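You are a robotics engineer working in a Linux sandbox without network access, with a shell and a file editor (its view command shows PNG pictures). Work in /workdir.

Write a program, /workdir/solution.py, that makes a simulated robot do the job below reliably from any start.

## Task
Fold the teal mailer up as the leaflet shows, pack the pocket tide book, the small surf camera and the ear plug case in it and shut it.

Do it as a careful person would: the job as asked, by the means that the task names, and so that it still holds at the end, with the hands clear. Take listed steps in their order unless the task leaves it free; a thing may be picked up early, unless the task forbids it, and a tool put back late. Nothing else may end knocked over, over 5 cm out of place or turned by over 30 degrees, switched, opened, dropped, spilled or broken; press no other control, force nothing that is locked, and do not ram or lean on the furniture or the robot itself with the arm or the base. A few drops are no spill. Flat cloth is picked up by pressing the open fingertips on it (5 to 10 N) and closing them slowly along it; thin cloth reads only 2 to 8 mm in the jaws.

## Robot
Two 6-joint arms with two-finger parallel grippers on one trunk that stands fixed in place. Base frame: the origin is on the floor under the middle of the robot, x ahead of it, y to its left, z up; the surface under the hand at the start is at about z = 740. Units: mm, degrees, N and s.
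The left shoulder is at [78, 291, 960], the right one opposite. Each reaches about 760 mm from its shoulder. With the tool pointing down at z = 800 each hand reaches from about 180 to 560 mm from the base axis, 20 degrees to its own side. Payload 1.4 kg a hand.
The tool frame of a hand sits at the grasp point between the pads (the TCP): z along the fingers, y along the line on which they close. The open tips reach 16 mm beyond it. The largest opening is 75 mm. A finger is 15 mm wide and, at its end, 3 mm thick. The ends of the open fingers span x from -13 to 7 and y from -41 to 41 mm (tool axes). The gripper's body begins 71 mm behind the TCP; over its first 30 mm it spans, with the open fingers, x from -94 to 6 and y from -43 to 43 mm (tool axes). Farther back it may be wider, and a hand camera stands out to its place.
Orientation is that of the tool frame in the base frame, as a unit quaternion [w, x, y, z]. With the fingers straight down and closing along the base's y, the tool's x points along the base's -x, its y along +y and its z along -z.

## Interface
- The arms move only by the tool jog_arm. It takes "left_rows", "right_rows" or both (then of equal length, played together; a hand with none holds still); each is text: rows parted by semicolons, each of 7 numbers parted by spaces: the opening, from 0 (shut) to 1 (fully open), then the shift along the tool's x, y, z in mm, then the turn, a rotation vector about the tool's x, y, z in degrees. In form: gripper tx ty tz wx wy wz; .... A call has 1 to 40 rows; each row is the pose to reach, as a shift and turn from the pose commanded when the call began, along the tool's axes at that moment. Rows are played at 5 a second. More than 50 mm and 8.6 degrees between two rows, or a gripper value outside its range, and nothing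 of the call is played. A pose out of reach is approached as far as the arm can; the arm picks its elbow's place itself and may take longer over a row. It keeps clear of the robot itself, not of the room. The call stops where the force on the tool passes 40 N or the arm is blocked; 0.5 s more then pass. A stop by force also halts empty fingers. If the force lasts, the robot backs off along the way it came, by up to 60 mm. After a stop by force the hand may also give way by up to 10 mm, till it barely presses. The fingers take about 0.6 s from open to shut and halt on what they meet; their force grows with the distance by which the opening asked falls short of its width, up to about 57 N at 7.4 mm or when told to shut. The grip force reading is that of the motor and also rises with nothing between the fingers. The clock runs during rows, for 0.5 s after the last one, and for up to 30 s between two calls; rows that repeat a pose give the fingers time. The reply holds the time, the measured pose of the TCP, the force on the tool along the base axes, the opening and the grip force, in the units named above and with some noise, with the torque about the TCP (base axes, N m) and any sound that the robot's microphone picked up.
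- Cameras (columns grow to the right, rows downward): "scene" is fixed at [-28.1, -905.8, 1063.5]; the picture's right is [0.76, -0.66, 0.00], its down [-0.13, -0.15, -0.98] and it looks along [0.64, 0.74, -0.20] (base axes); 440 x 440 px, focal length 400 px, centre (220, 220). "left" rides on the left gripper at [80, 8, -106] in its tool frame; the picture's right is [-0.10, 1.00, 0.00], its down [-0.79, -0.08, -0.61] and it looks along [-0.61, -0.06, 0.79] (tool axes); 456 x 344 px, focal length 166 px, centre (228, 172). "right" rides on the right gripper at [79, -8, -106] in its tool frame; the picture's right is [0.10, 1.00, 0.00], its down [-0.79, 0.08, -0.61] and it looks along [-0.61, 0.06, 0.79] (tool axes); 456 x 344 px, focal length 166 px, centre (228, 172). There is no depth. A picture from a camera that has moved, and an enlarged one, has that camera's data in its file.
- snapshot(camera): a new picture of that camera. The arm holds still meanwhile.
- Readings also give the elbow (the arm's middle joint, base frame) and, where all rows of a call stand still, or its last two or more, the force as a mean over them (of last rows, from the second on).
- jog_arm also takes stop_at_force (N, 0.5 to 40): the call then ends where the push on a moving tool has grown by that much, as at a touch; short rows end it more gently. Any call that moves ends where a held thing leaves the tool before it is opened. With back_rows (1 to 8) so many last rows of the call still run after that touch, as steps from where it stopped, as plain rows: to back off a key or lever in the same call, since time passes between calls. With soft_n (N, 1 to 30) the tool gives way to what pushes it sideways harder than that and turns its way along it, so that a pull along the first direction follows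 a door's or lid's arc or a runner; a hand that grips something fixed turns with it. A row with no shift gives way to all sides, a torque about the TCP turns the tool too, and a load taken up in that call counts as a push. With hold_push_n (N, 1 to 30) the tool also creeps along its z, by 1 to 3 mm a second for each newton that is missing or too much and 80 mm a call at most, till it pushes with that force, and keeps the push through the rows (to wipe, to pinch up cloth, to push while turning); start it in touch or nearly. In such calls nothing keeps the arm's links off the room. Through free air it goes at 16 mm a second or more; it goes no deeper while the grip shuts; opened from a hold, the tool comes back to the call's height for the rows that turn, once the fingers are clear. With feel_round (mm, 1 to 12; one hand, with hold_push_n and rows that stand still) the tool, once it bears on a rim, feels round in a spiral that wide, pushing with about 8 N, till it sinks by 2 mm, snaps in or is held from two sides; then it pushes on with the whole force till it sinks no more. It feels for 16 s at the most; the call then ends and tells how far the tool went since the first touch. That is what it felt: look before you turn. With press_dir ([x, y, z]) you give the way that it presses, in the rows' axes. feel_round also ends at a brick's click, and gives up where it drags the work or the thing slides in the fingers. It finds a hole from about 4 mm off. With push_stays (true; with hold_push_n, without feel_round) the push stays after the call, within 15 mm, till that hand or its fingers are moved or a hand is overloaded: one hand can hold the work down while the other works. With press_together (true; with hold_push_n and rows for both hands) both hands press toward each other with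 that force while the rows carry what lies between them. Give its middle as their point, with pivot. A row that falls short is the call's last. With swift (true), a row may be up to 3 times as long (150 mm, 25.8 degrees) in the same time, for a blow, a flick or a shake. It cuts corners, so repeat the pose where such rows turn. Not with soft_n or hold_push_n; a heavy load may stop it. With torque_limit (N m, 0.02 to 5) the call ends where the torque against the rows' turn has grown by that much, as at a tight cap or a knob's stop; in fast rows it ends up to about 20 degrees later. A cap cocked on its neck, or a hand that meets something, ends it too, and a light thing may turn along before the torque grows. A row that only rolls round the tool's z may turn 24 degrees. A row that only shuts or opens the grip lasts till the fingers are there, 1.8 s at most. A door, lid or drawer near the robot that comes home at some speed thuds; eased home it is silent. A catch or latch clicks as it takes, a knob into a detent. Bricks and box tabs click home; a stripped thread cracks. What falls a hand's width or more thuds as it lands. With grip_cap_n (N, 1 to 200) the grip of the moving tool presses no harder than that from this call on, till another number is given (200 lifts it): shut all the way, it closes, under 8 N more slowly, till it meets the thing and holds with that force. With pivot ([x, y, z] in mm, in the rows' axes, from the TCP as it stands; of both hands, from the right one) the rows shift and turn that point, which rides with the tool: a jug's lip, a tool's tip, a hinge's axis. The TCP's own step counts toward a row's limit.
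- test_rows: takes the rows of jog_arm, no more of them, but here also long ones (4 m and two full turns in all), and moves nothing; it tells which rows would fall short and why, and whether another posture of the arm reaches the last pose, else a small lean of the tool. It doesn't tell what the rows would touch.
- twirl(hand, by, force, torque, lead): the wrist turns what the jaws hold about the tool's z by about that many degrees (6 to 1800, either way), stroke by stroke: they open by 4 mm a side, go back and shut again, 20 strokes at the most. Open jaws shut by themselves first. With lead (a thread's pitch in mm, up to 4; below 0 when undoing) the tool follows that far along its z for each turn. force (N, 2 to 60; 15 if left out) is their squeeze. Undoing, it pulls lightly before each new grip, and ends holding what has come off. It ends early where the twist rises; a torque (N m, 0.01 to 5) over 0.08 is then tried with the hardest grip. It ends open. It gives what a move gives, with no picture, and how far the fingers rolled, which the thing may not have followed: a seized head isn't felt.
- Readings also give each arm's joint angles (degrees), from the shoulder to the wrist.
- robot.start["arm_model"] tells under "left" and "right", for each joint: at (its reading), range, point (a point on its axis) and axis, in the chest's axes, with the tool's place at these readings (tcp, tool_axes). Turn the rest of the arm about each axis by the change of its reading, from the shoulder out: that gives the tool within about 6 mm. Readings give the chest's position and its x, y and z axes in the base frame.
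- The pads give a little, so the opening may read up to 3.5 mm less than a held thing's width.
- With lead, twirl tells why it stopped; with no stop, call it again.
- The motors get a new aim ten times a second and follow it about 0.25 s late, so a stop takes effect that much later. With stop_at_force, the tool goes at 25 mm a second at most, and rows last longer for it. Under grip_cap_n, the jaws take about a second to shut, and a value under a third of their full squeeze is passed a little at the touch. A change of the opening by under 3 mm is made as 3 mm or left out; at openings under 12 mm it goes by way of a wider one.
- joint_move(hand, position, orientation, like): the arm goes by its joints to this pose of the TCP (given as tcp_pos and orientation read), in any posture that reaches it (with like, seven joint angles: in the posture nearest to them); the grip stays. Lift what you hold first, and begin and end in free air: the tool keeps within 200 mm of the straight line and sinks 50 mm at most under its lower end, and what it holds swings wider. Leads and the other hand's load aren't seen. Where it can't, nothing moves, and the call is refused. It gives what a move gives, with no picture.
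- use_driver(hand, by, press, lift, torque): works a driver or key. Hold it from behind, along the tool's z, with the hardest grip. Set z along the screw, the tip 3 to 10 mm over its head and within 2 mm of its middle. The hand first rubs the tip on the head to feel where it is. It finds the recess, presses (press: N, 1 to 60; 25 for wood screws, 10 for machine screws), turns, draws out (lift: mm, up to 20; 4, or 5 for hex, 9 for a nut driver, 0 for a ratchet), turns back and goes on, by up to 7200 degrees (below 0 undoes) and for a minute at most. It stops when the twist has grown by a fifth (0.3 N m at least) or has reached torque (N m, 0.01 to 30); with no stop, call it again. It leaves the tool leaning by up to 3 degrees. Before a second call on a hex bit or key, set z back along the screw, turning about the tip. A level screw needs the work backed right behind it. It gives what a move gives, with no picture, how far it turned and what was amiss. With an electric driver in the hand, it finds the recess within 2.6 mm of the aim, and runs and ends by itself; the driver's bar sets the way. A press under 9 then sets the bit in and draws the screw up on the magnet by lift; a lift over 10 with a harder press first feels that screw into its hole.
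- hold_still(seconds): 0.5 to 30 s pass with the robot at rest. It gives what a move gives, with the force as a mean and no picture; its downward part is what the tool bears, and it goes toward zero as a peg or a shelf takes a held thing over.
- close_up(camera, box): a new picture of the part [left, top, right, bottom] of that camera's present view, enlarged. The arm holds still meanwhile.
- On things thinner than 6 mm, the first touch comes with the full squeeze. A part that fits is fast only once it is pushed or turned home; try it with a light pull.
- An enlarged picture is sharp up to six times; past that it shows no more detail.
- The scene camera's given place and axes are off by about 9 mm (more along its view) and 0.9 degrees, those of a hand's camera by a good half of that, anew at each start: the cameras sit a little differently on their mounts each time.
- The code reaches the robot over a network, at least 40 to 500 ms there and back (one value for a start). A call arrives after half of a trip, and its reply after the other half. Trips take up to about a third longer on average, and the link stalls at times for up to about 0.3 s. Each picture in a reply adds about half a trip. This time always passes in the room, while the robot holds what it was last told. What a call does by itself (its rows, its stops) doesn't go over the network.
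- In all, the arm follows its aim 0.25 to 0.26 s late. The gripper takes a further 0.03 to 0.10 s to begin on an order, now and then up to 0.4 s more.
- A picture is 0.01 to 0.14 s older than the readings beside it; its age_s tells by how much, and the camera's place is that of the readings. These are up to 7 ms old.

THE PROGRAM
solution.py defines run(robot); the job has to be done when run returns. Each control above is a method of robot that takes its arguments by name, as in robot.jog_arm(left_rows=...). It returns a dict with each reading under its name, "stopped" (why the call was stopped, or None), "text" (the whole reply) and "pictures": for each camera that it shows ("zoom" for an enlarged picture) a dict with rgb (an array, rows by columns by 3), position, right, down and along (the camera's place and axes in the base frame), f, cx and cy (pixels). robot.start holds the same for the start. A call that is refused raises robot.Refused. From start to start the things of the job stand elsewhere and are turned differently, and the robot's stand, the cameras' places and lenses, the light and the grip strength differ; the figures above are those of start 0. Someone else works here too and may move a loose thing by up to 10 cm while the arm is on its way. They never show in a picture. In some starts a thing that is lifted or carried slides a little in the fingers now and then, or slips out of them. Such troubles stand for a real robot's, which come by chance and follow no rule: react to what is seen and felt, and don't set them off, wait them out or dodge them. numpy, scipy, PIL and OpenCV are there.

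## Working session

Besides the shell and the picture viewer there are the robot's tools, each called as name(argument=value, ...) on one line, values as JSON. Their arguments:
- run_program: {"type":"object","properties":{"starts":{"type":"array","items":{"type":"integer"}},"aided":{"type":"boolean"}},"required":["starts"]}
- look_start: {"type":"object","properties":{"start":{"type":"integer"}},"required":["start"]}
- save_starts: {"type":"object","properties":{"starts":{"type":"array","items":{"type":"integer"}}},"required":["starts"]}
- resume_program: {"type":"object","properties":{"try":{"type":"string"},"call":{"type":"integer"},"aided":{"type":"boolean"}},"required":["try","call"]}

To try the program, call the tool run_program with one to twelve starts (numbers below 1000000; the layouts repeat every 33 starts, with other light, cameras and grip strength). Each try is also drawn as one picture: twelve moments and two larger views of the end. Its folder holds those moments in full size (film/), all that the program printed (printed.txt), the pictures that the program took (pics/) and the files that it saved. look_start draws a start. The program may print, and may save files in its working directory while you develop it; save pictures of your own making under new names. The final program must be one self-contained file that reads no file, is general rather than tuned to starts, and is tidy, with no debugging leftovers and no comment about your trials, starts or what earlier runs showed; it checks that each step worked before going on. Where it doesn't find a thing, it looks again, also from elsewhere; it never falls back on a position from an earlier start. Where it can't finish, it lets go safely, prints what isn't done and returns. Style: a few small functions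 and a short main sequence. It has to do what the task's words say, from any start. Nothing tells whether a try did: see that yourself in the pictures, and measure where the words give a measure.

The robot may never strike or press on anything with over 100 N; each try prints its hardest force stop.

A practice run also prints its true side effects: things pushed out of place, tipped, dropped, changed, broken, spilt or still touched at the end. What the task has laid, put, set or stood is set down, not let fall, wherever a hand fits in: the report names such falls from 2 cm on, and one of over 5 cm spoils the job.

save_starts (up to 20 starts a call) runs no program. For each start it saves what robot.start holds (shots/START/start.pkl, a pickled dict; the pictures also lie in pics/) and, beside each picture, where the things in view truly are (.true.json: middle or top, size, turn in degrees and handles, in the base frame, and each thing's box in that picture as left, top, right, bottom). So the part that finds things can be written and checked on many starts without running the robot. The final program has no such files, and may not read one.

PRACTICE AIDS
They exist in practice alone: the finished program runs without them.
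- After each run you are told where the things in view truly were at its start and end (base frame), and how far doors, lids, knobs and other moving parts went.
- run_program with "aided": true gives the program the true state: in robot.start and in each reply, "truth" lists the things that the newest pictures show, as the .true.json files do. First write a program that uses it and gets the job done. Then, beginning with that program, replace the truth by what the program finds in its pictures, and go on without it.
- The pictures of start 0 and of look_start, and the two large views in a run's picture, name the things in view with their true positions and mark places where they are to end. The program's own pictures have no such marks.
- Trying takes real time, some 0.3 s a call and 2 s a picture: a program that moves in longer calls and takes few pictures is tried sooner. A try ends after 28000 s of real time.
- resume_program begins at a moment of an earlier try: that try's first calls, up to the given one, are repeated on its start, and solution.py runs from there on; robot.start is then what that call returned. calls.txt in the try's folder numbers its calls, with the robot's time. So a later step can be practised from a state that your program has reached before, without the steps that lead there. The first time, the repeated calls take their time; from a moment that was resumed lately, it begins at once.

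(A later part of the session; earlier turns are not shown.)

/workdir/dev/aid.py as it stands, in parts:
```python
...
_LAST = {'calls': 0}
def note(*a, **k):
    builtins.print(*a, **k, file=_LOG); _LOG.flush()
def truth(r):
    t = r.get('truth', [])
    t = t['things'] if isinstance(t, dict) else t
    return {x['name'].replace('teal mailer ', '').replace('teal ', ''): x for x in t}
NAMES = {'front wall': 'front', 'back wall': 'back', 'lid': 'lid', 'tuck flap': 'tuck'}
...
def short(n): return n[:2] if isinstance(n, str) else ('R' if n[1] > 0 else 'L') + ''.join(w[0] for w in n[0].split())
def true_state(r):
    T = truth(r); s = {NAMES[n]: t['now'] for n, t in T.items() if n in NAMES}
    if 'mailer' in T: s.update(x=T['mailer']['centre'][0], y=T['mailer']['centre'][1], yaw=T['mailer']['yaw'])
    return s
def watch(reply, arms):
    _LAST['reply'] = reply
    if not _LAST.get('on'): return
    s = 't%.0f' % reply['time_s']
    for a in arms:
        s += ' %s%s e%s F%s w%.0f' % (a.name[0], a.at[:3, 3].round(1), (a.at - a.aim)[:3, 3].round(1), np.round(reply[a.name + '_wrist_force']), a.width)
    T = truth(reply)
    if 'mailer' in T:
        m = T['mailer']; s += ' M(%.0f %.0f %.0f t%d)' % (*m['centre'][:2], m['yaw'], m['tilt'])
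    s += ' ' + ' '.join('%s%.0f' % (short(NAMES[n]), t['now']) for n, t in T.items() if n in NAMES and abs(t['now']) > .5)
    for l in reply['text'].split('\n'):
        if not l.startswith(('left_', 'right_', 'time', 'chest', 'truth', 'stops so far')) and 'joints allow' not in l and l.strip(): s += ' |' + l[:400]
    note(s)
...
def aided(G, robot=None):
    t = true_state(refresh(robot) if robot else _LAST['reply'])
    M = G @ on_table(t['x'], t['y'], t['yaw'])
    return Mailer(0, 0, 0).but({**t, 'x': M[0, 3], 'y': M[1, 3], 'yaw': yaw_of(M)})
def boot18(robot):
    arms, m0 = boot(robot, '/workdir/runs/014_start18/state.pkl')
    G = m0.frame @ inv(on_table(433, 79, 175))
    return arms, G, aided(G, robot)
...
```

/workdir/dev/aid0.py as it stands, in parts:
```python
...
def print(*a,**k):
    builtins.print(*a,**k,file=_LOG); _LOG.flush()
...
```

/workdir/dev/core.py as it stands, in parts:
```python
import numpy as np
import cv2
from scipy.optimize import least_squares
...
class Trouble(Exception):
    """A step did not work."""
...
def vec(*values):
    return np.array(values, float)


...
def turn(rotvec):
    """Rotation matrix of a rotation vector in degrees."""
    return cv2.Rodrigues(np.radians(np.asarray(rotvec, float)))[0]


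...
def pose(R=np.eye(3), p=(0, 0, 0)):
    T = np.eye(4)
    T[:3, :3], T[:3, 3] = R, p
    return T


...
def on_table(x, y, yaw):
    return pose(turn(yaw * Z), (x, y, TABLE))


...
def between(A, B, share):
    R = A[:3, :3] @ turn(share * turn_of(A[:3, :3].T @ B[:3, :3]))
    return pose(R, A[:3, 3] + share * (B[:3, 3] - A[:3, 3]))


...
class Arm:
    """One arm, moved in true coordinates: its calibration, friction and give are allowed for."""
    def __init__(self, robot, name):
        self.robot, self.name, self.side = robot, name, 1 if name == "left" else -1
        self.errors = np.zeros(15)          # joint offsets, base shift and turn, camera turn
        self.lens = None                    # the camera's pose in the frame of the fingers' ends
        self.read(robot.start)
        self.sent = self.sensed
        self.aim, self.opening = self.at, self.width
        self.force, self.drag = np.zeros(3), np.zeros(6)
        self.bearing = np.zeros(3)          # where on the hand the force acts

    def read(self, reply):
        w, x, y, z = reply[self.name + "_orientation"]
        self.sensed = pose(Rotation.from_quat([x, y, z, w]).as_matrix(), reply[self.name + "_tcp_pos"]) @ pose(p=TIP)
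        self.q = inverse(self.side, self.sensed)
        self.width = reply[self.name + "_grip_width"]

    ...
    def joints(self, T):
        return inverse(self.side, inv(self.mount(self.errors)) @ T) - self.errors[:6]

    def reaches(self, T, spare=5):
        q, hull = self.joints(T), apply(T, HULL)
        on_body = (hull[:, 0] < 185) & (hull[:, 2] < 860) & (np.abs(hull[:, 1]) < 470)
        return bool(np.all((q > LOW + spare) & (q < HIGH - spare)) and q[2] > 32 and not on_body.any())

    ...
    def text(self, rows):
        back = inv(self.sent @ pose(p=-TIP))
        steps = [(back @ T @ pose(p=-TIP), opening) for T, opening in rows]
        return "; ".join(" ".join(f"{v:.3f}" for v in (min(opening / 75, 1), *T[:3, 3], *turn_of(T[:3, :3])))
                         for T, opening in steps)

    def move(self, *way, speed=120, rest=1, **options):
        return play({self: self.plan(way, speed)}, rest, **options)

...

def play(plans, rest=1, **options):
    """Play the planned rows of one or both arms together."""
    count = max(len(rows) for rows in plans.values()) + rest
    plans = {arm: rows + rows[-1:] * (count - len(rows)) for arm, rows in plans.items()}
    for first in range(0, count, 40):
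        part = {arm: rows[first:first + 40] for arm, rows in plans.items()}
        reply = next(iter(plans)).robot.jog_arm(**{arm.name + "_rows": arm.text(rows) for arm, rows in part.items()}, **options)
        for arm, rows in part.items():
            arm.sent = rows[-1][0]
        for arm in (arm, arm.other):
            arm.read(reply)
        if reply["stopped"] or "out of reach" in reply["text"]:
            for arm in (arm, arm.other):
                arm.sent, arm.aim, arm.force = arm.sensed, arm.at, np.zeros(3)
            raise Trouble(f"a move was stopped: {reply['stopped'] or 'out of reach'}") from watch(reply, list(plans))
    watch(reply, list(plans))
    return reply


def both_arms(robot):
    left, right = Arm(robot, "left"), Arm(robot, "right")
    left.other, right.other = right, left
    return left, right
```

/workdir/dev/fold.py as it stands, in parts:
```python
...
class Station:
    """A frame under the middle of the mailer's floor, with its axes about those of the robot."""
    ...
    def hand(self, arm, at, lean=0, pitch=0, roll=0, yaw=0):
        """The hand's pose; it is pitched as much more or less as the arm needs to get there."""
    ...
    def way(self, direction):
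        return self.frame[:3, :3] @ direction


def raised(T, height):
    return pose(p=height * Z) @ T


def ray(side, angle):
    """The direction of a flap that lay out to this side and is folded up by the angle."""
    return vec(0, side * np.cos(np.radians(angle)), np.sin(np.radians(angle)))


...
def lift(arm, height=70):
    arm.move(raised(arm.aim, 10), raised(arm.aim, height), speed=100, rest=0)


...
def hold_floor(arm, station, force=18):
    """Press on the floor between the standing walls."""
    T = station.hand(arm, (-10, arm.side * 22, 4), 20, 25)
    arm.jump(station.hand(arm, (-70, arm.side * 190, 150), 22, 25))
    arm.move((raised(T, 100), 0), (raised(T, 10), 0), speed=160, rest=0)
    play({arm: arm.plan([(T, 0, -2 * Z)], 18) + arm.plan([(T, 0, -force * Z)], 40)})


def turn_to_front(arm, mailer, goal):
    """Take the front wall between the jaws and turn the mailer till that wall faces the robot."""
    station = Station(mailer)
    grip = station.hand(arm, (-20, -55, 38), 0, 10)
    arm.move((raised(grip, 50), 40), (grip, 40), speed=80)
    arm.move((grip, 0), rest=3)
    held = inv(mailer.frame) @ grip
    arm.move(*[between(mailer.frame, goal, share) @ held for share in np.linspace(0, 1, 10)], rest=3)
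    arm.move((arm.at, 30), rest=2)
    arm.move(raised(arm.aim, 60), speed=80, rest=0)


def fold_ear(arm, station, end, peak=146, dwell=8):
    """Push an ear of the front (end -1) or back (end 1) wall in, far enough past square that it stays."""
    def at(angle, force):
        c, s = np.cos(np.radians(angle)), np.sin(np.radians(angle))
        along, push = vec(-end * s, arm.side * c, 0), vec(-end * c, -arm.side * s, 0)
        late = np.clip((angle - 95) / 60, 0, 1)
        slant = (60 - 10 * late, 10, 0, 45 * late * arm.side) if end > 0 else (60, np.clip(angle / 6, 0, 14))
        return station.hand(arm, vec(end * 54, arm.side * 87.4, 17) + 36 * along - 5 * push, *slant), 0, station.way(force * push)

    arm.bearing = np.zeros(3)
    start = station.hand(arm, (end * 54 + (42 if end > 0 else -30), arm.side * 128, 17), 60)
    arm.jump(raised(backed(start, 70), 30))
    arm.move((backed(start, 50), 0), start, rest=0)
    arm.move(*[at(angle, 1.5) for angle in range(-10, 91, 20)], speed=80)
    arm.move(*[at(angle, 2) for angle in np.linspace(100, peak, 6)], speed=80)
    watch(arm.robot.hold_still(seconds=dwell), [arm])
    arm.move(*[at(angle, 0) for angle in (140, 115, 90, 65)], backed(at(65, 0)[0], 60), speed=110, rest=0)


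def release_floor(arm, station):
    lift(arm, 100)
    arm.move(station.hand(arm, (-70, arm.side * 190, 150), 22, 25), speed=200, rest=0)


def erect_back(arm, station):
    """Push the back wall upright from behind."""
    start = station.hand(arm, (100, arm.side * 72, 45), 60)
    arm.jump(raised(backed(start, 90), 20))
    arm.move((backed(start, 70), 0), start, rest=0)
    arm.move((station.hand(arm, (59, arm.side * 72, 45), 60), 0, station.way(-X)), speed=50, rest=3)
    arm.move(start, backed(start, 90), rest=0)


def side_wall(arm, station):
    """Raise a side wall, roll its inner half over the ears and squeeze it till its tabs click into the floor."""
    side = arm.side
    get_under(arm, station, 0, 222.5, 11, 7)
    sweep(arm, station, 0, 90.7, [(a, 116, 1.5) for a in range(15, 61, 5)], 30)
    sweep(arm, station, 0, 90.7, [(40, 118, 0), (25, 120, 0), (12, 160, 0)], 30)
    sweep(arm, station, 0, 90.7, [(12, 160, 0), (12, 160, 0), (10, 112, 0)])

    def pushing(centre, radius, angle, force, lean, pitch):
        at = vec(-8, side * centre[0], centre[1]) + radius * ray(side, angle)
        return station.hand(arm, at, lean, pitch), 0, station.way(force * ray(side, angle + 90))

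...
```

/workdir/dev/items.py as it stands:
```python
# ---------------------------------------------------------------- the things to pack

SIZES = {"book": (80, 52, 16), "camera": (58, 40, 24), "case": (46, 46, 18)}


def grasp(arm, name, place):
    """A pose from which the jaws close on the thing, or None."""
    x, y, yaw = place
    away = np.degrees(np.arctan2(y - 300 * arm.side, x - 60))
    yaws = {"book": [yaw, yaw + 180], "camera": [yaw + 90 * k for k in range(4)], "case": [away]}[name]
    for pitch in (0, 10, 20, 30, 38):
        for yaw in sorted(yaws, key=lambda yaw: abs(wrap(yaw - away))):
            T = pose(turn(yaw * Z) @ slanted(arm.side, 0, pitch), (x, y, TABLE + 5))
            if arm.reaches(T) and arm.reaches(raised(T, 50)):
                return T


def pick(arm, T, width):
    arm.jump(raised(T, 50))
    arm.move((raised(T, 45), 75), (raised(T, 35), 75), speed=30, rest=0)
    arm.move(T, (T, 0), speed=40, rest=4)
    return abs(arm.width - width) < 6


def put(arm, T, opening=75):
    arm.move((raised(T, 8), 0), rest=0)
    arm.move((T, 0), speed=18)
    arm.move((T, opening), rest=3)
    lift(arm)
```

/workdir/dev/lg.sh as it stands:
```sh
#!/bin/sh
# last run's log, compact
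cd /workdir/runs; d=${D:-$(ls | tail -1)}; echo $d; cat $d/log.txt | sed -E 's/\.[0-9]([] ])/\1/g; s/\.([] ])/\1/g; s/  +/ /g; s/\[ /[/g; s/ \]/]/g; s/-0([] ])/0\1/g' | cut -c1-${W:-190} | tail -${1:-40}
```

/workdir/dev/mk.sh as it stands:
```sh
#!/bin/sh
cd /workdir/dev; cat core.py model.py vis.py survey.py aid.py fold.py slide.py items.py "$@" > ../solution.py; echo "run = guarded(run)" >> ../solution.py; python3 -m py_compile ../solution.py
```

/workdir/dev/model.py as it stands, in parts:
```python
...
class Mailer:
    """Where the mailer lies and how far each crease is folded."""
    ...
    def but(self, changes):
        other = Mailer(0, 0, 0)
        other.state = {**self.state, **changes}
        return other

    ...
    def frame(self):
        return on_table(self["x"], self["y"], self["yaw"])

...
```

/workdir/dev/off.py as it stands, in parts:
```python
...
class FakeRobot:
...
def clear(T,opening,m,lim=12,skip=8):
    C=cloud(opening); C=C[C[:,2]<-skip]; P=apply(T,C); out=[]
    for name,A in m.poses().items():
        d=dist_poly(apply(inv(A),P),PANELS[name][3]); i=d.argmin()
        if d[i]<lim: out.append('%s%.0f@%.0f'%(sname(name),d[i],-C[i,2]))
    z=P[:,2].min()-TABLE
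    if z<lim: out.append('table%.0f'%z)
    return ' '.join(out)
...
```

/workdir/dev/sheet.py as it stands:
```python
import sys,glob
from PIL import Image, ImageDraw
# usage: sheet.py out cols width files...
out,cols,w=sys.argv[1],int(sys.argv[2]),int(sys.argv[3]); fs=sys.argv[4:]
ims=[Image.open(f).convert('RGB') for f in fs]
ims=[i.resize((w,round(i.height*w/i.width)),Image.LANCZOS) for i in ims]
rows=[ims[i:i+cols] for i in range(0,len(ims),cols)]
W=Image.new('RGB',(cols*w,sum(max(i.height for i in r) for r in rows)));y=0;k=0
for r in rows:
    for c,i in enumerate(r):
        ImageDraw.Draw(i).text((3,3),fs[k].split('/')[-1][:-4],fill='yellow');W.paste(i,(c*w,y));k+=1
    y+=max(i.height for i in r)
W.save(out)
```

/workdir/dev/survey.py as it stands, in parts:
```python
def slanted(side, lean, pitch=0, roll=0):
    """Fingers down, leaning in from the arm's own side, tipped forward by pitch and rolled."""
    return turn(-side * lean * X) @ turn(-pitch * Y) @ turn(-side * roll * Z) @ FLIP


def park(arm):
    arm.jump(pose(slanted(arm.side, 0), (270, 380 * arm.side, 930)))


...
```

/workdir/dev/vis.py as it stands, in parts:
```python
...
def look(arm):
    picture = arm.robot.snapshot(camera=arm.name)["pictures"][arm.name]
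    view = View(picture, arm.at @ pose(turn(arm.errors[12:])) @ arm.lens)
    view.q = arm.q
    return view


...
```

```bash
W=210 /workdir/dev/lg.sh 100 | sed 's/ L[fb]e9[0-9]//g'
```

```text
042_start18
t350 l[350 188 891] e[1 0 1] F[1 1 0] w0 M(409 -5 -89 t0) fr80 tu1 ba82 Rfe97
t353 l[411 22 751] e[-2 0 -2] F[-2 1 2] w0 M(409 -5 -89 t0) fr80 ba82 Rfe97 Rbe-23
t356 l[407 28 742] e[-7 6 -1] F[-3 2 26] w0 M(409 -5 -89 t0) fr80 ba82 Rfe97 Rbe-23
t358 r[522 -186 814] e[-5 -2 -8] F[6 -2 -2] w0 M(409 -5 -89 t0) fr80 ba82 Rfe97 Rbe-23
t359 r[530 -121 769] e[5 2 12] F[6 -1 -2] w0 M(409 -5 -89 t0) Rbe-23 fr80 ba82 Rfe97
t362 r[443 -91 752] e[-3 0 -4] F[2 -1 -2] w0 M(409 -5 -89 t0) Rbe82 fr80 Rfe97 ba68
t365 r[454 -60 753] e[-2 -2 -3] F[1 0 -3] w0 M(409 -5 -89 t0) Rbe129 fr80 Rfe97 ba58
t373 r[454 -60 753] e[-2 -2 -3] F[1 -1 -3] w0 M(409 -5 -89 t0) Rbe128 fr80 Rfe97 ba58
t377 r[444 -157 786] e[0 0 0] F[2 -1 -3] w0 M(409 -5 -89 t0) fr80 Rbe76 ba65 Rfe97
t378 r[529 -147 851] e[-1 -1 1] F[-2 0 1] w0 M(409 -5 -89 t0) fr80 ba65 Rfe97 Rbe76
t380 r[527 -68 785] e[0 -1 0] F[-2 0 2] w0 M(410 -4 -88 t0) fr80 Rbe76 Rw2 ba72 Rfe97
t382 r[487 -68 783] e[0 0 -1] F[6 0 -2] w0 M(410 -4 -88 t0) Rbe76 fr80 Rw1 ba92 Rfe97
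t384 r[531 -146 829] e[1 0 0] F[3 0 -1] w0 M(410 -4 -88 t0) fr80 ba88 Rw1 Rfe97 Rbe76
side -1
t386 r[440 -215 784] e[4 0 0] F[2 0 -1] w0 M(410 -4 -88 t0) fr80 ba88 Rfe97 Rbe76
t387 r[422 -216 749] e[-13 -1 -5] F[-3 0 1] w30 M(410 -4 -88 t0) fr80 ba88 Rfe97 Rbe76
t389 r[431 -216 745] e[-3 -1 0] F[-2 -1 8] w30 M(410 -4 -88 t0) fr80 ba88 Rfe97 Rbe76
t390 r[432 -206 746] e[-2 -1 1] F[-2 -9 6] w31 M(410 -4 -88 t0) fr80 ba88 Rfe97 Rbe76
t395 r[438 -193 772] e[-1 16 10] F[3 -2 2] w30 M(411 -4 -88 t0) Ri8 fr80 ba88 Ro7 Rfe97 Rbe76 Rw1
under -16.688418844814066 20.80416865841631
t397 r[436 -193 762] e[-1 2 0] F[-3 1 1] w30 M(411 -4 -88 t0) Ri5 fr80 ba88 Ro7 Rbe76 Rfe97 Rw1
t401 r[431 -134 854] e[-1 2 0] F[4 -2 0] w30 M(411 -4 -88 t0) Ri7 fr80 ba81 Rw1 Ro57 Rbe81 Rfe97
t403 r[438 -235 785] e[0 0 0] F[-3 2 1] w30 M(411 -4 -88 t0) fr80 Ri1 ba81 Rfe97 Ro24 Rbe76
t405 r[434 -198 760] e[-2 0 0] F[2 -2 0] w0 M(411 -4 -88 t0) Ri1 fr80 ba81 Ro24 Rfe97 Rbe76
t410 r[416 -86 850] e[-6 2 0] F[0 -2 -1] w0 M(411 -5 -88 t0) Ri6 fr80 ba78 Rfe97 Ro90 Rw1 Rbe90
t412 r[413 -50 829] e[-7 3 -4] F[-1 -3 3] w0 M(411 -5 -88 t0) Ri14 fr80 Rfe100 Ro92 ba78 Rbe98 Rw1
t414 r[412 -48 791] e[-8 -6 -14] F[1 0 3] w0 M(411 -5 -88 t0) Ri52 Rfe97 Ro90 fr80 Rbe96 ba78 Rw1
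t417 l[416 20 844] e[1 -1 0] F[1 0 -2] w0 M(411 -5 -88 t0) Ri52 Rt68 Rfe94 Ro88 fr80 ba78 Rw1 tu1
t419 l[349 187 892] e[3 0 2] F[3 -2 0] w0 M(411 -5 -88 t0) Ri52 Rt68 Rfe93 Ro87 fr80 ba78 Rw1
t421 r[409 -48 792] e[-10 -5 -13] F[-3 -3 2] w0 M(410 -7 -88 t0) Ri52 Rt67 Rfe90 Ro86 fr80 ba78 Rw1 tu1
t423 r[411 -71 795] e[-10 -3 -10] F[2 3 0] w52 M(408 -53 -84 t0) Ri52 fr80 Rt64 Rfe90 Ro85 ba78 Rw1 tu1
t425 r[408 -76 761] e[-13 -5 -14] F[1 1 2] w43 M(408 -56 -83 t0) fr80 Ri76 Rfe90 Ro88 Rt66 ba78 Rw1
t427 r[410 -86 754] e[-11 -5 -14] F[1 2 0] w21 M(409 -71 -82 t0) fr80 Rfe90 ba78 Ro50 Ri37 Rt38 Rw1
t429 r[420 -86 766] e[-2 -1 -1] F[2 1 -2] w0 M(409 -71 -82 t0) fr80 Rfe90 ba78 Ro50 Ri37 Rt38 Rw1
t430 r[420 -86 767] e[-2 0 -1] F[2 1 -1] w40 M(409 -71 -82 t0) fr80 Rfe90 ba78 Rbe76 Ro50 Ri37 Rt38 Rw1
t432 r[423 -85 848] e[0 0 0] F[-3 -1 -2] w40 M(409 -71 -82 t0) fr80 Ri37 ba78 Rfe90 Rw1 Rbe76 tu1 Rt38 Ro50
t434 r[273 -382 928] e[3 -2 -1] F[3 0 0] w40 M(409 -71 -82 t0) Ri37 Rt38 fr80 tu1 Rfe90
side 1
t435 r[387 -266 893] e[1 -3 3] F[0 -1 1] w40 M(409 -71 -82 t0) Ri37 Rt38 Rfe90 Ro50 Rw1 Rbe76 fr80
t437 r[416 -88 751] e[-3 0 -2] F[2 -1 1] w0 M(409 -71 -82 t0) fr80 Rfe90 ba78 Rbe76 Ro49 Ri37 Rt38 Rw1
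t440 r[413 -93 743] e[-6 -5 0] F[-2 -3 25] w0 M(409 -71 -82 t0) fr80 Rfe90 ba78 Ro48 Rbe76 Ri37 Rt38 Rw1
t441 l[392 152 787] e[1 3 2] F[-6 1 0] w0 M(409 -71 -82 t0) fr80 Rfe90 ba78 Ro48 Rbe76 Ri37 Rt38
t442 l[389 152 753] e[-1 3 -1] F[0 1 3] w30 M(409 -71 -82 t0) fr80 Rfe90 ba78 Ro48 Rbe76 Ri37 Rt38
t444 l[388 153 746] e[-2 3 1] F[0 0 10] w30 M(409 -71 -82 t0) fr80 Rfe90 ba78 Ro48 Rbe76 Ri37 Rt38
t446 l[393 140 747] e[1 0 2] F[-4 9 4] w31 M(409 -71 -82 t0) fr80 Rfe90 ba78 Ro48 Rbe76 Ri37 Rt38
t450 l[401 122 780] e[5 -22 18] F[2 0 1] w30 M(409 -71 -82 t0) Li7 fr80 Lt8 Rfe90 Lo12 ba78 Ro48 Rbe76 Ri37 Rt38
under -24.034590760130357 28.750456183907012
t453 l[397 129 763] e[0 -1 1] F[-2 -1 1] w30 M(409 -71 -82 t0) Li4 fr80 Lt5 Rfe90 ba78 Lo7 Ro48 Rbe76 Ri37 Rt38
t456 l[405 70 854] e[0 -2 1] F[0 1 -2] w30 M(409 -71 -82 t0) Li7 fr80 Rfe90 Lt8 ba78 Ro48 Rbe76 Lo56 Ri37 Rt38
t459 l[388 170 784] e[0 0 -1] F[-4 -1 2] w30 M(409 -71 -82 t0) fr80 Li1 Rfe90 ba78 Ro48 Rbe76 Lt1 Ri37 Rt38 Lo25
t461 l[390 133 758] e[-4 0 -2] F[0 0 2] w0 M(409 -71 -82 t0) Li1 fr80 Lt1 Rfe90 ba78 Ro48 Rbe76 Lo25 Ri37 Rt38
t465 l[404 19 854] e[0 -4 3] F[-2 3 1] w0 M(409 -71 -82 t0) Li5 fr80 Lt6 Rfe90 ba78 Ro48 Rbe76 Lo91 Ri37 Rt38
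t467 l[408 -15 836] e[-1 -4 2] F[-1 2 3] w0 M(409 -71 -82 t0) Li13 Lt42 fr80 Rfe90 Lfe106 Lo93 ba78 Lbe102 Ro48 Rbe76 Ri37
t470 l[407 -18 796] e[-3 4 -9] F[1 -1 4] w0 M(409 -71 -82 t0) Li43 Lt70 fr80 Lo91 Rfe90 ba78 Ro48 Rbe76 Ri37 Rt38
t472 r[420 -87 845] e[0 0 1] F[1 0 -2] w0 M(409 -71 -82 t0) Li44 Lt70 Lo91 fr80 ba78 Ri37 Rfe90 Rbe76 Rw1
t474 r[387 -265 892] e[0 -1 2] F[-2 1 -2] w0 M(409 -71 -82 t0) Li44 Lt70 Lo91 fr80 ba78 Ri37 Rt38 Rfe90 Rbe76
t476 l[403 -18 792] e[-8 4 -13] F[-2 3 2] w0 M(408 -69 -81 t0) Li49 Lt71 Lo89 fr80 ba78 Ri37 Rfe90 Rt37 Rbe76 Ro47
t478 l[398 7 792] e[-9 4 -13] F[2 -4 1] w52 M(394 -21 -86 t0) Li52 fr80 Lt69 Lo87 ba78 Lbe88 Rfe90 Rbe75 Ro47 Ri36
t481 l[392 16 757] e[-14 9 -18] F[0 -1 3] w43 M(386 -4 -87 t0) fr80 Li64 ba78 Lo87 Lt66 Lbe89 Rfe90 Rbe75 Ro46 Ri36 Rt37
t482 l[395 21 755] e[-9 6 -12] F[2 -2 -1] w21 M(384 4 -88 t0) fr80 ba78 Lbe87 Rfe90 Lo51 Rbe75 Li34 Ro46 Lt40 Ri36 Rt37
t484 l[401 21 765] e[-2 1 -2] F[1 -2 -1] w0 M(384 4 -88 t0) fr80 ba78 Lbe87 Rfe90 Lo51 Rbe75 Li34 Ro46 Lt40 Ri36 Rt37
t486 l[401 21 765] e[-2 1 -2] F[2 -2 -2] w40 M(384 4 -88 t0) fr80 ba78 Lbe87 Rfe90 Lo51 Rbe75 Li34 Ro46 Lt40 Ri36 Rt37
t488 l[404 20 846] e[0 0 -1] F[0 0 -2] w40 M(384 4 -88 t0) ba78 fr80 Li34 tu1 Lbe87 Rfe90 Ri36 Rw1 Rbe75 Lo51
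t489 l[274 382 928] e[4 2 -1] F[3 -1 1] w40 M(384 4 -88 t0) Ri36 Rt37 Rw1 Ro46 Rfe90 Rbe75 Lt40 tu1 Li34 fr80 ba78 Lo51
```

```bash
cd /workdir/dev
python3 - <<'E'
s=open('fold.py').read()
s=s.replace("arm.side * 87.4, 17) + 36","arm.side * 87.4, 38 - angle / 10) + 36").replace("arm.side * 128, 17)","arm.side * 128, 38)").replace("peak=146","peak=150")
a=s.index("    def pushing("); 
s=s[:a]+'''    def pushing(centre, radius, angle, force, lean, pitch=25, opening=0):
        at = vec(-8, side * centre[0], centre[1]) + radius * ray(side, angle)
        T = station.hand(arm, at, lean, pitch) @ pose(p=side * opening / 2 * Y)
        return T, opening, station.way(force * ray(side, angle + 90))

    def jaws(inner, opening, z, force, lean=0):
        return station.hand(arm, (-8, side * inner, z), lean, 25) @ pose(p=side * opening / 2 * Y), opening, -force * Z

    arm.move(*[pushing((90.7, 1.4), 110, a, 1.5, 50, min(a / 2.5, 25)) for a in range(20, 91, 10)], speed=80)
    arm.move(*[pushing((90.7, 64.5), 46, a, 2.5, 50 - (a - 90) / 3, 25, min(a - 80, 66)) for a in range(100, 151, 10)], speed=60)
    arm.move(*[pushing((88, 66), 44, a, 3, 22, 25, 66) for a in range(160, 181, 10)], speed=60)
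    release_floor(arm.other, station)
    arm.move(jaws(44, 62, 60, 3, 10), jaws(45, 54, 52, 3), speed=40)
    arm.move(jaws(47, 50, 40, 3), jaws(54, 42, 32, 3), speed=30)
    arm.move(jaws(63, 32, 28, 2), jaws(72, 21, 26, 1), speed=20)
    arm.move(jaws(87.4, 0, 26, 0), speed=20, rest=4)
    look(arm)
    arm.move(jaws(87.4 - 20, 40, 26, 0), rest=3)
    lift(arm, 80)


'''
open('fold.py','w').write(s)
E
cat > e21.py <<'E'
def run(robot):
    arms, G, m = boot18(robot); L, R = arms
    L.opening = 0; park(R)
    _LAST['on'] = False
    turn_to_front(L, m, on_table(415, 0, -90))
    L.move(Station(aided(G)).hand(L, (-90, 150, 150), 20, 20))
    for arm in arms:
        park(arm); S = Station(aided(G, robot)); _LAST['on'] = False
        hold_floor(arm.other, S)
        for end in (-1, 1):
            fold_ear(arm, S, end)
        erect_back(arm, S)
        if arm is L: park(arm); release_floor(arm.other, S)
    for arm in (R, L):
        note('side', arm.side)
        S = Station(aided(G, robot))
        if arm is L: hold_floor(R, S)
        side_wall(arm, S)
        park(arm)
    look(L); look(R)
E
python3 - <<'E'
s=open('/workdir/dev/aid.py').read()
s=s.replace("    if not _LAST.get('on'): return\n","    if not _LAST.get('on') and 'mean' not in reply['text']: return\n") if False else s
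open('/workdir/dev/aid.py','w').write(s)
E
./mk.sh e21.py
```

```text
(no output)
```

resume_program(try="039_start18", call=110, aided=true)

```text
start 18: the program ran to its end; ended at 390 s after 71 calls; force stops 0; side effects: lost mailer right side is still touched; lost mailer right inner is still touched; picture: runs/043_start18/film.png
truly, at the start (base frame, mm): teal mailer middle [433.0, 79.0, 741.0], turned 175.0 degrees; pocket tide book middle [633.0, 312.0, 748.0], turned 135.0 degrees; teal mailer inside top [432.0, 75.0, 743.0], turned 175.0 degrees; small surf camera middle [420.0, -291.0, 752.0], turned 172.0 degrees; ear plug case middle [297.0, 305.0, 749.0], turned -176.0 degrees; teal mailer right back ear middle [315.0, 4.0, 741.0], turned to 0.0 degrees (shut 90.0, open 0.0); teal mailer right lid wing middle [316.0, -82.0, 741.0], turned to 0.0 degrees (shut 90.0, open 0.0); teal mailer right wall top middle [276.0, 92.0, 741.0], turned to -0.0 degrees (shut 90.0, open 0.0); teal mailer right inner wall middle [242.0, 95.0, 741.0], turned to -0.0 degrees (shut 90.0, open 0.0); teal mailer right outer wall middle [311.0, 89.0, 741.0], turned to -0.0 degrees (shut 90.0, open 0.0); teal mailer right front ear middle [329.0, 172.0, 741.0], turned to -0.0 degrees (shut 90.0, open 0.0); teal mailer back wall middle [426.0, -7.0, 741.0], turned to -0.0 degrees (shut 90.0, open 0.0); teal mailer lid middle [418.0, -90.0, 741.0], turned to -0.0 degrees (shut 90.0, open 0.0); teal mailer front wall middle [440.0, 164.0, 741.0], turned to 0.0 degrees (shut 90.0, open 0.0); teal mailer tuck flap middle [412.0, -170.0, 741.0], turned to -0.0 degrees (shut 90.0, open 0.0); teal mailer left lid wing middle [521.0, -99.0, 741.0],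 turned to 0.0 degrees (shut 90.0, open 0.0)
truly, at the end (base frame, mm): teal mailer middle [408.0, 3.0, 742.0], turned -88.0 degrees; pocket tide book middle [633.0, 312.0, 748.0], turned 135.0 degrees; teal mailer inside top [412.0, 4.0, 743.0], turned -88.0 degrees; teal mailer right inner wall middle [411.0, -74.0, 779.0], turned to 112.6 degrees (shut 90.0, open 0.0); teal mailer right outer wall middle [411.0, -88.0, 773.0], turned to 89.5 degrees (shut 90.0, open 0.0); teal mailer right front ear middle [374.0, -86.0, 776.0], turned to 89.4 degrees (shut 90.0, open 0.0); teal mailer right wall top middle [411.0, -85.0, 807.0], turned to 50.9 degrees (shut 90.0, open 0.0); teal mailer right back ear middle [448.0, -83.0, 776.0], turned to 89.4 degrees (shut 90.0, open 0.0); teal mailer front wall middle [347.0, 1.0, 772.0], turned to 76.5 degrees (shut 90.0, open 0.0); teal mailer back wall middle [469.0, 6.0, 772.0], turned to 77.6 degrees (shut 90.0, open 0.0); teal mailer right lid wing middle [491.0, -96.0, 854.0], turned to 1.1 degrees (shut 90.0, open 0.0); teal mailer lid middle [487.0, 6.0, 854.0], turned to -0.4 degrees (shut 90.0, open 0.0); teal mailer left front ear middle [367.0, 88.0, 776.0], turned to 92.8 degrees (shut 90.0, open 0.0); teal mailer left inner wall middle [401.0, 195.0, 742.0], turned to -0.0 degrees (shut 90.0, open 0.0); teal mailer left lid wing middle [483.0, 109.0, 854.0], turned to 1.3 degrees (shut 90.0, open 0.0); teal mailer left back ear middle [442.0, 93.0, 776.0], turned to 88.9 degrees (shut 90.0, open 0.0)
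truly, parts that move: teal mailer right back ear turns from 90 (shut) to 0 (open) degrees: 0 at the start, -15 to 144.9 on the way, 89.4 at the end; teal mailer right lid wing turns from 90 (shut) to 0 (open) degrees: 0 at the start, -5.7 to 2 on the way, 1.1 at the end; teal mailer right wall top turns from 90 (shut) to 0 (open) degrees: -0 at the start, -0.1 to 50.9 on the way, 50.9 at the end; teal mailer right inner wall turns from 90 (shut) to 0 (open) degrees: -0 at the start, -0.1 to 112.6 on the way, 112.6 at the end; teal mailer right outer wall turns from 90 (shut) to 0 (open) degrees: -0 at the start, -0 to 93.2 on the way, 89.5 at the end; teal mailer right front ear turns from 90 (shut) to 0 (open) degrees: -0 at the start, -2 to 159 on the way, 89.4 at the end; teal mailer back wall turns from 90 (shut) to 0 (open) degrees: -0 at the start, -0 to 92.5 on the way, 77.6 at the end; teal mailer lid turns from 90 (shut) to 0 (open) degrees: -0 at the start, -0.4 to 0.3 on the way, -0.4 at the end
ERR Trouble('a move was stopped: stopped in row 4 (right hand): the held thing left the tool; the commanded pose is now the measured one')
```

```bash
W=230 /workdir/dev/lg.sh 100 | sed -n '/^side/,$p' | sed 's/ [LR][fb]e\(9[0-9]\|8[6-9]\)//g'
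```

```text
side -1
t352 r[425 -214 776] e[-3 0 -8] F[2 0 -2] w0 M(407 -3 -89 t0) fr76 ba77 Lw1
t353 r[425 -213 753] e[-3 0 -1] F[-4 -1 1] w30 M(407 -3 -89 t0) fr76 ba77 Lw1
t354 r[427 -214 745] e[-1 0 0] F[-3 0 8] w30 M(407 -3 -89 t0) fr76 ba77 Lw1
t356 r[428 -205 746] e[0 0 1] F[-2 -9 6] w31 M(407 -3 -89 t0) fr76 ba77 Lw1
t360 r[432 -192 772] e[0 16 11] F[1 -2 2] w30 M(407 -3 -89 t0) Ri8 fr76 ba77 Ro8 Rw1
under -17.053767698204297 21.48956591098206
t363 r[429 -191 762] e[-1 2 0] F[-3 1 0] w30 M(407 -3 -89 t0) Ri5 fr76 ba77 Ro7 Rw1
t366 r[425 -133 854] e[-1 2 1] F[6 -2 -2] w30 M(407 -3 -89 t0) Ri7 fr76 ba77 Rw1 Ro57
t369 r[430 -234 784] e[0 0 -1] F[-4 1 1] w30 M(407 -3 -89 t0) fr76 Ri1 ba77 Ro25 Lw1
t371 r[428 -197 760] e[-1 0 0] F[3 -1 -1] w0 M(407 -3 -89 t0) Ri1 fr76 ba77 Ro25 Lw1
t375 r[414 -85 852] e[-3 2 0] F[-1 -3 0] w0 M(407 -3 -89 t0) Ri5 fr76 ba77 Ro90 Rw1
t377 r[417 -70 813] e[0 6 2] F[-2 -2 2] w66 M(407 -3 -89 t0) Ri13 Ro93 Rfe103 fr76 Rbe104 ba77 Rw1
t379 r[416 -70 790] e[-1 1 -2] F[0 -1 2] w66 M(407 -3 -89 t0) Ri30 Ro91 fr76 ba77 Rw1
t382 l[413 24 844] e[1 0 0] F[2 -2 -3] w0 M(407 -3 -89 t0) Ri30 Ro90 fr76 Rw1 ba77 Lw1 tu1
t384 l[349 189 892] e[2 0 2] F[4 -1 0] w0 M(407 -3 -89 t0) Ri30 Ro90 fr76 Rw1 ba77
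t386 r[416 -68 788] e[-1 0 -3] F[-2 -2 2] w54 M(407 -7 -89 t0) Ri52 Ro91 fr76 ba77 Rw1
t388 r[416 -72 769] e[-1 0 -2] F[-1 0 3] w43 M(407 -3 -89 t0) Ri83 Ro90 fr76 ba77 Rw1
t390 r[419 -75 766] e[0 0 0] F[2 1 1] w21 M(408 3 -88 t0) Ri113 Ro90 fr76 ba78 Rw1 Lw1 |stopped in row 4 (right hand): the held thing left the tool; the commanded pose is now the measured one
 in run
 try: f(robot)
 ~^^^^^^^
 File "solution.py", line 861, in run
 side_wall(arm, S)
 ~~~~~~~~~^^^^^^^^
 File "solution.py", line 736, in side_wall
 arm.move(jaws(63, 32, 28, 2), jaws(72, 21, 26, 1), speed=20)
 ~~~~~~~~^^^^^^^^^^^^^^^^^^^^^^^^^^^^^^^^^^^^^^^^^^^^^^^^^^^^
 File "solution.py", line 180, in move
 return play({self: self.plan(way, speed)}, rest, **options)
 File "solution.py", line 211, in play
 raise Trouble(f"a move was stopped: {reply['stopped'] or 'out of reach'}") from watch(reply, list(plans))
<run_path>.Trouble: a move was stopped: stopped in row 4 (right hand): the held thing left the tool; the commanded pose is now the measured one
```

```bash
cd /workdir/dev; python3 - <<'E'
s=open('core.py').read()
a=s.index("def play("); b=s.index("def both_arms")
s=s[:a]+'''def play(plans, rest=1, **options):
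    """Play the planned rows of one or both arms together."""
    count = max(len(rows) for rows in plans.values()) + rest
    plans = {arm: rows + rows[-1:] * (count - len(rows)) for arm, rows in plans.items()}
    first = next(iter(plans))
    for _ in range(20):
        reply = first.robot.jog_arm(**{arm.name + "_rows": arm.text(rows[:40]) for arm, rows in plans.items()}, **options)
        for arm in (first, first.other):
            arm.read(reply)
        stop = reply["stopped"] or ""
        if "left the tool" in stop and not first.carrying:      # the card sprang out of the jaws: go on from there
            done = int(re.search(r"row (\\d+)", stop)[1]) - 1
            for arm, rows in plans.items():
                arm.sent = arm.sensed
                plans[arm] = [(between(arm.sent, rows[done][0], share), rows[done][1]) for share in (0.35, 0.7)] + rows[done:]
        elif stop or "out of reach" in reply["text"]:
            for arm in (first, first.other):
                arm.sent, arm.aim, arm.force = arm.sensed, arm.at, np.zeros(3)
            raise Trouble(f"a move was stopped: {stop or 'out of reach'}") from watch(reply, list(plans))
        else:
            for arm, rows in plans.items():
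                arm.sent, plans[arm] = rows[:40][-1][0], rows[40:]
        watch(reply, list(plans))
        if not plans[first]:
            return reply
    raise Trouble("a move was stopped again and again")


'''+s[b:]
s=s.replace("import numpy as np\n","import re\n\nimport numpy as np\n",1)
s=s.replace("        self.bearing = np.zeros(3)          # where","        self.carrying = False\n        self.bearing = np.zeros(3)          # where")
open('core.py','w').write(s)
E
cat > e22.py <<'E'
def run(robot):
    arms, G, m = boot18(robot); L, R = arms
    arm = R; side = -1; station = Station(m)
    def jaws(inner, opening, z, force, lean=0):
        return station.hand(arm, (-8, side * inner, z), lean, 25) @ pose(p=side * opening / 2 * Y), opening, -force * Z
    arm.move(jaws(87.4 - 10, 15, 26, 0), rest=2)
    arm.move(jaws(87.4, 0, 26, 0), speed=20, rest=4)
    look(arm)
    arm.move(jaws(87.4, 0, 26, 8), speed=20, rest=4)
    arm.move(jaws(87.4, 0, 26, 16), speed=20, rest=4)
    arm.move(jaws(87.4, 0, 26, 0), speed=20, rest=1)
    arm.move(jaws(87.4 - 20, 40, 26, 0), rest=3)
    lift(arm, 80)
    look(arm)
E
./mk.sh e22.py; tail -1 ../runs/043_start18/calls.txt; sed -i "s/def short(n): .*/def short(n): return n[:2] if isinstance(n, str) else ('R' if n[1] > 0 else 'L') + ''.join(w[0] for w in n[0].split())/" aid.py
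python3 - <<'E'
s=open('/workdir/dev/aid.py').read()
s=s.replace("""    s += ' ' + ' '.join('%s%.0f' % (short(NAMES[n]), t['now']) for n, t in T.items() if n in NAMES and abs(t['now']) > .5)
""","""    seen = _LAST.setdefault('seen', {})
    for n in NAMES:
        if n in T and abs(T[n]['now'] - seen.get(n, 0)) > 1.5:
            seen[n] = T[n]['now']; s += ' %s%.0f' % (short(NAMES[n]), seen[n])
""")
s=s.replace("""        m = T['mailer']; s += ' M(%.0f %.0f %.0f t%d)' % (*m['centre'][:2], m['yaw'], m['tilt'])""","""        m = T['mailer']; now = vec(*m['centre'][:2], m['yaw'], m['tilt'])
        if np.abs(now - _LAST.get('m', 0)).max() > 1.5: _LAST['m'] = now; s += ' M(%.0f %.0f %.0f t%d)' % tuple(now)""")
s=s.replace("""def true_state(r):
    T = truth(r); s = {NAMES[n]: t['now'] for n, t in T.items() if n in NAMES}""","""def true_state(r):
    T = truth(r); s = _LAST.setdefault('state', {}); s.update({NAMES[n]: t['now'] for n, t in T.items() if n in NAMES})""")
open('/workdir/dev/aid.py','w').write(s)
E
./mk.sh e22.py
```

```text
181 390.0 s jog_arm
```

resume_program(try="043_start18", call=181, aided=true)

```text
start 18: the program ran to its end; ended at 403 s after 10 calls; force stops 0; side effects: none; picture: runs/044_start18/film.png
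truly, at the start (base frame, mm): teal mailer middle [433.0, 79.0, 741.0], turned 175.0 degrees; pocket tide book middle [633.0, 312.0, 748.0], turned 135.0 degrees; teal mailer inside top [432.0, 75.0, 743.0], turned 175.0 degrees; small surf camera middle [420.0, -291.0, 752.0], turned 172.0 degrees; ear plug case middle [297.0, 305.0, 749.0], turned -176.0 degrees; teal mailer right back ear middle [315.0, 4.0, 741.0], turned to 0.0 degrees (shut 90.0, open 0.0); teal mailer right lid wing middle [316.0, -82.0, 741.0], turned to 0.0 degrees (shut 90.0, open 0.0); teal mailer right wall top middle [276.0, 92.0, 741.0], turned to -0.0 degrees (shut 90.0, open 0.0); teal mailer right inner wall middle [242.0, 95.0, 741.0], turned to -0.0 degrees (shut 90.0, open 0.0); teal mailer right outer wall middle [311.0, 89.0, 741.0], turned to -0.0 degrees (shut 90.0, open 0.0); teal mailer right front ear middle [329.0, 172.0, 741.0], turned to -0.0 degrees (shut 90.0, open 0.0); teal mailer back wall middle [426.0, -7.0, 741.0], turned to -0.0 degrees (shut 90.0, open 0.0); teal mailer lid middle [418.0, -90.0, 741.0], turned to -0.0 degrees (shut 90.0, open 0.0); teal mailer front wall middle [440.0, 164.0, 741.0], turned to 0.0 degrees (shut 90.0, open 0.0); teal mailer tuck flap middle [412.0, -170.0, 741.0], turned to -0.0 degrees (shut 90.0, open 0.0); teal mailer left lid wing middle [521.0, -99.0, 741.0], turned to 0.0 degrees (shut 90.0, open 0.0)
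truly, at the end (base frame, mm): teal mailer middle [406.0, 11.0, 741.0], turned -89.0 degrees; pocket tide book middle [633.0, 312.0, 748.0], turned 135.0 degrees; teal mailer inside top [410.0, 11.0, 743.0], turned -89.0 degrees; teal mailer right inner wall middle [409.0, -90.0, 807.0], turned to 72.7 degrees (shut 90.0, open 0.0); teal mailer right wall top middle [409.0, -120.0, 794.0], turned to 37.8 degrees (shut 90.0, open 0.0); teal mailer right lid wing middle [484.0, -90.0, 855.0], turned to 1.1 degrees (shut 90.0, open 0.0); teal mailer right front ear middle [372.0, -79.0, 776.0], turned to 86.2 degrees (shut 90.0, open 0.0); teal mailer right back ear middle [444.0, -77.0, 775.0], turned to 85.8 degrees (shut 90.0, open 0.0); teal mailer right outer wall middle [409.0, -100.0, 766.0], turned to 50.7 degrees (shut 90.0, open 0.0); teal mailer lid middle [481.0, 13.0, 855.0], turned to -0.2 degrees (shut 90.0, open 0.0); teal mailer front wall middle [346.0, 10.0, 772.0], turned to 79.0 degrees (shut 90.0, open 0.0); teal mailer back wall middle [466.0, 13.0, 773.0], turned to 79.4 degrees (shut 90.0, open 0.0); teal mailer tuck flap middle [496.0, 13.0, 934.0], turned to 0.8 degrees (shut 90.0, open 0.0); teal mailer left front ear middle [367.0, 97.0, 776.0], turned to 92.6 degrees (shut 90.0, open 0.0); teal mailer left lid wing middle [478.0, 116.0, 855.0], turned to 1.3 degrees (shut 90.0, open 0.0); teal mailer left inner wall middle [401.0, 203.0, 743.0], turned to 0.2 degrees (shut 90.0, open 0.0)
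truly, parts that move: teal mailer right back ear turns from 90 (shut) to 0 (open) degrees: 0 at the start, -15 to 144.9 on the way, 85.8 at the end; teal mailer right lid wing turns from 90 (shut) to 0 (open) degrees: 0 at the start, -5.7 to 2 on the way, 1.1 at the end; teal mailer right wall top turns from 90 (shut) to 0 (open) degrees: -0 at the start, -0.1 to 69.5 on the way, 37.8 at the end; teal mailer right inner wall turns from 90 (shut) to 0 (open) degrees: -0 at the start, -0.1 to 123.3 on the way, 72.7 at the end; teal mailer right outer wall turns from 90 (shut) to 0 (open) degrees: -0 at the start, -0 to 93.2 on the way, 50.7 at the end; teal mailer right front ear turns from 90 (shut) to 0 (open) degrees: -0 at the start, -2 to 159 on the way, 86.2 at the end; teal mailer back wall turns from 90 (shut) to 0 (open) degrees: -0 at the start, -0 to 92.5 on the way, 79.4 at the end; teal mailer lid turns from 90 (shut) to 0 (open) degrees: -0 at the start, -0.4 to 0.3 on the way, -0.2 at the end
```

```bash
W=330 /workdir/dev/lg.sh 100; cd /workdir/runs; d=$(ls | tail -1); python3 ../dev/sheet.py ../v/a.png 2 700 $d/pics/*right.png
```

```text
044_start18
t392 r[421 -73 767] e[0 2 1] F[-2 -3 2] w17 M(410 6 -87 t0) fr77 ba78 Rfe89 Rbe89 Ro90 Ri115 Lfe93 Lbe89
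t394 r[421 -77 766] e[1 1 0] F[2 2 0] w8 M(409 8 -87 t0) Ri123
t396 r[420 -78 765] e[0 0 0] F[2 1 9] w8 Rt56
t398 r[420 -78 765] e[0 0 0] F[1 0 16] w8
t400 r[421 -77 766] e[1 1 0] F[-1 -1 2] w8 fr79 ba80
t401 r[421 -77 766] e[1 1 0] F[0 1 0] w40 M(410 1 -87 t0) Rt47 Ri105
t403 r[420 -78 845] e[0 0 0] F[-2 0 -2] w40 M(406 11 -89 t0) Rfe86 Rbe86 Ro51 Rt38 Ri73
```

View /workdir/v/a.png

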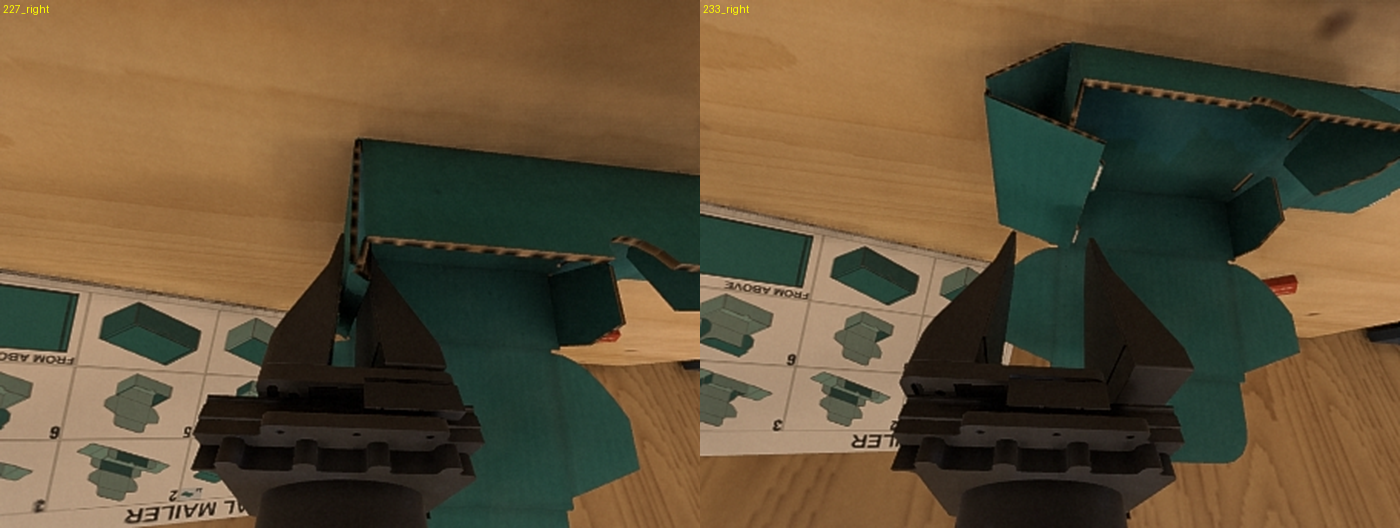

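```bash
cd /workdir/dev
cat >> off.py <<'E'
class Dry:
    """records way points instead of moving"""
    def __init__(self): self.start=FakeRobot.start; self.log=[]
    def hold_still(self,**k): return {}
def dry():
    rob=Dry(); arms=both_arms(rob)
    def plan(self,way,speed):
        for p in way:
            T,o,f=(tuple(p)+(None,None))[:3] if isinstance(p,tuple) else (p,None,None)
            self.opening=self.opening if o is None else o; self.aim=T; self.q=self.joints(T); rob.log.append((self,T,self.opening))
        return []
    Arm.plan=plan; Arm.jump=lambda self,T: plan(self,[T],0)
    globals()['play']=lambda *a,**k: {}; globals()['look']=lambda *a: None
    return rob,arms
def report(rob,m,skip=(),lim=8):
    for arm,T,o in rob.log:
        c=' '.join(w for w in clear(T,o,m,lim).split() if not any(w.startswith(k) and not w[len(k)].isalpha() for k in skip))
        if c or not arm.reaches(T): print(arm.name[0],(T[:3,3]-m.frame[:3,3]).round(),o,c,'' if arm.reaches(T) else 'UNREACH')
    rob.log.clear()
E
cat > t7.py <<'E'
from off import *
rob,(L,R)=dry()
m=Mailer(415,0,-90).but({'back':84,'front':82}); S=Station(m)
print('front ear'); fold_ear(L,S,-1); report(rob,m,('Lfe',))
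print('back ear'); fold_ear(L,S,1); report(rob,m.but({('front ear',-1):90}),('Lbe',))
m=m.but({(e,s):90 for e in ('front ear','back ear') for s in (1,-1)})
print('erect'); erect_back(L,S); report(rob,m.but({'back':68}))
print('hold'); hold_floor(R,S); release_floor(R,S); report(rob,m.but({('outer',1):90,('top',1):90,('inner',1):90}))
E
python3 t7.py
```

```text
front ear
back ear
l [27. 63. 24.] 0 Lfe4@49 
l [32. 59. 23.] 0 fr6@105 Lfe-1@52 
l [27. 63. 24.] 0 Lfe4@49 
erect
l [100.  72.  45.] 0 Lw-1@78 
l [59. 72. 45.] 0 ba-1@15 li2@15 Lbe-1@19 Lw-1@43 
l [100.  72.  45.] 0 Lw-1@78 
hold
r [-10. -22.  14.] 0 Rfe2@80 Ro3@80 Rt-0@80 Ri2@80 
r [-10. -22.   4.] 0 fl7@11 Rfe-1@80 Ro-0@80 Rt-1@80 Ri-1@88 
r [-10. -22.   4.] 0 fl7@11 Rfe-1@80 Ro-0@80 Rt-1@80 Ri-1@88 
r [-10. -22.  14.] 0 Rfe2@80 Ro3@80 Rt-0@80 Ri2@80 
```

```bash
cd /workdir/dev; python3 - <<'E'
s=open('fold.py').read()
s=s.replace("arm.side * 22, 4), 20, 25)","arm.side * 12, 4), 16, 25)")
s=s.replace("start = station.hand(arm, (100, arm.side * 72, 45), 60)","start = station.hand(arm, (115, arm.side * 72, 45), 60, -6)").replace("(59, arm.side * 72, 45), 60)","(58, arm.side * 72, 45), 60, -6)")
a=s.index("def turn_to_front"); b=s.index("def fold_ear")
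s=s[:a]+'''def set_mailer(arm, mailer, goal):
    """Take the front wall between the jaws, set it upright and bring the mailer to the goal."""
    held = pose(turn((90 - 90 * arm.side) * Z) @ slanted(arm.side, 0, 10), (-25 * arm.side, -55, 38))
    grip = mailer.frame @ held
    arm.move((raised(grip, 60), 50), speed=160, rest=0)
    arm.move((grip, 50), speed=80)
    arm.move((grip, 0), rest=3)
    arm.move(*[between(mailer.frame, goal, share) @ held for share in np.linspace(0, 1, 10)], rest=3)
    arm.move((arm.at, 30), rest=2)
    arm.move(raised(arm.aim, 70), speed=100, rest=0)


'''+s[b:]
s=s.replace("def side_wall(arm, station):","def side_wall(arm, station, press=False):")
s=s.replace("    release_floor(arm.other, station)\n    arm.move(jaws(44, 62","""    if press:
        arm.move(jaws(76, 40, 68, 3, 22), jaws(76, 40, 66, 14, 22), speed=40, rest=6)
        arm.move(jaws(76, 40, 68, 3, 22), jaws(44, 66, 66, 3, 22), speed=40)
    release_floor(arm.other, station)
    arm.move(jaws(44, 62""")
open('fold.py','w').write(s)
s=open('aid.py').read()
s+='''

def quiet(f, *a, **k):
    _LAST['on'] = False; _LAST['quiet'] = True
    try: return f(*a, **k)
    finally:
        _LAST['on'] = True; note(f.__name__, end=' '); watch(_LAST['reply'], [])
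'''
open('aid.py','w').write(s)
E
cat > e21.py <<'E'
def run(robot):
    arms, G, m = boot18(robot); L, R = arms
    L.opening = 0; quiet(park, R)
    B = on_table(415, 0, -90)
    quiet(set_mailer, L, m, B)
    L.move(Station(aided(G)).hand(L, (-90, 150, 150), 20, 20))
    for arm in arms:
        quiet(park, arm); S = Station(aided(G, robot))
        quiet(hold_floor, arm.other, S)
        for end in (-1, 1):
            quiet(fold_ear, arm, S, end)
        quiet(erect_back, arm, S)
        quiet(park, arm); quiet(release_floor, arm.other, S)
    quiet(set_mailer, L, aided(G, robot), B); quiet(park, L)
    for arm in (R, L):
        note('side', arm.side)
        S = Station(aided(G, robot))
        quiet(hold_floor, arm.other, S)
        side_wall(arm, S, arm is L)
        park(arm)
    look(L); look(R)
E
./mk.sh e21.py
```

```text
(no output)
```

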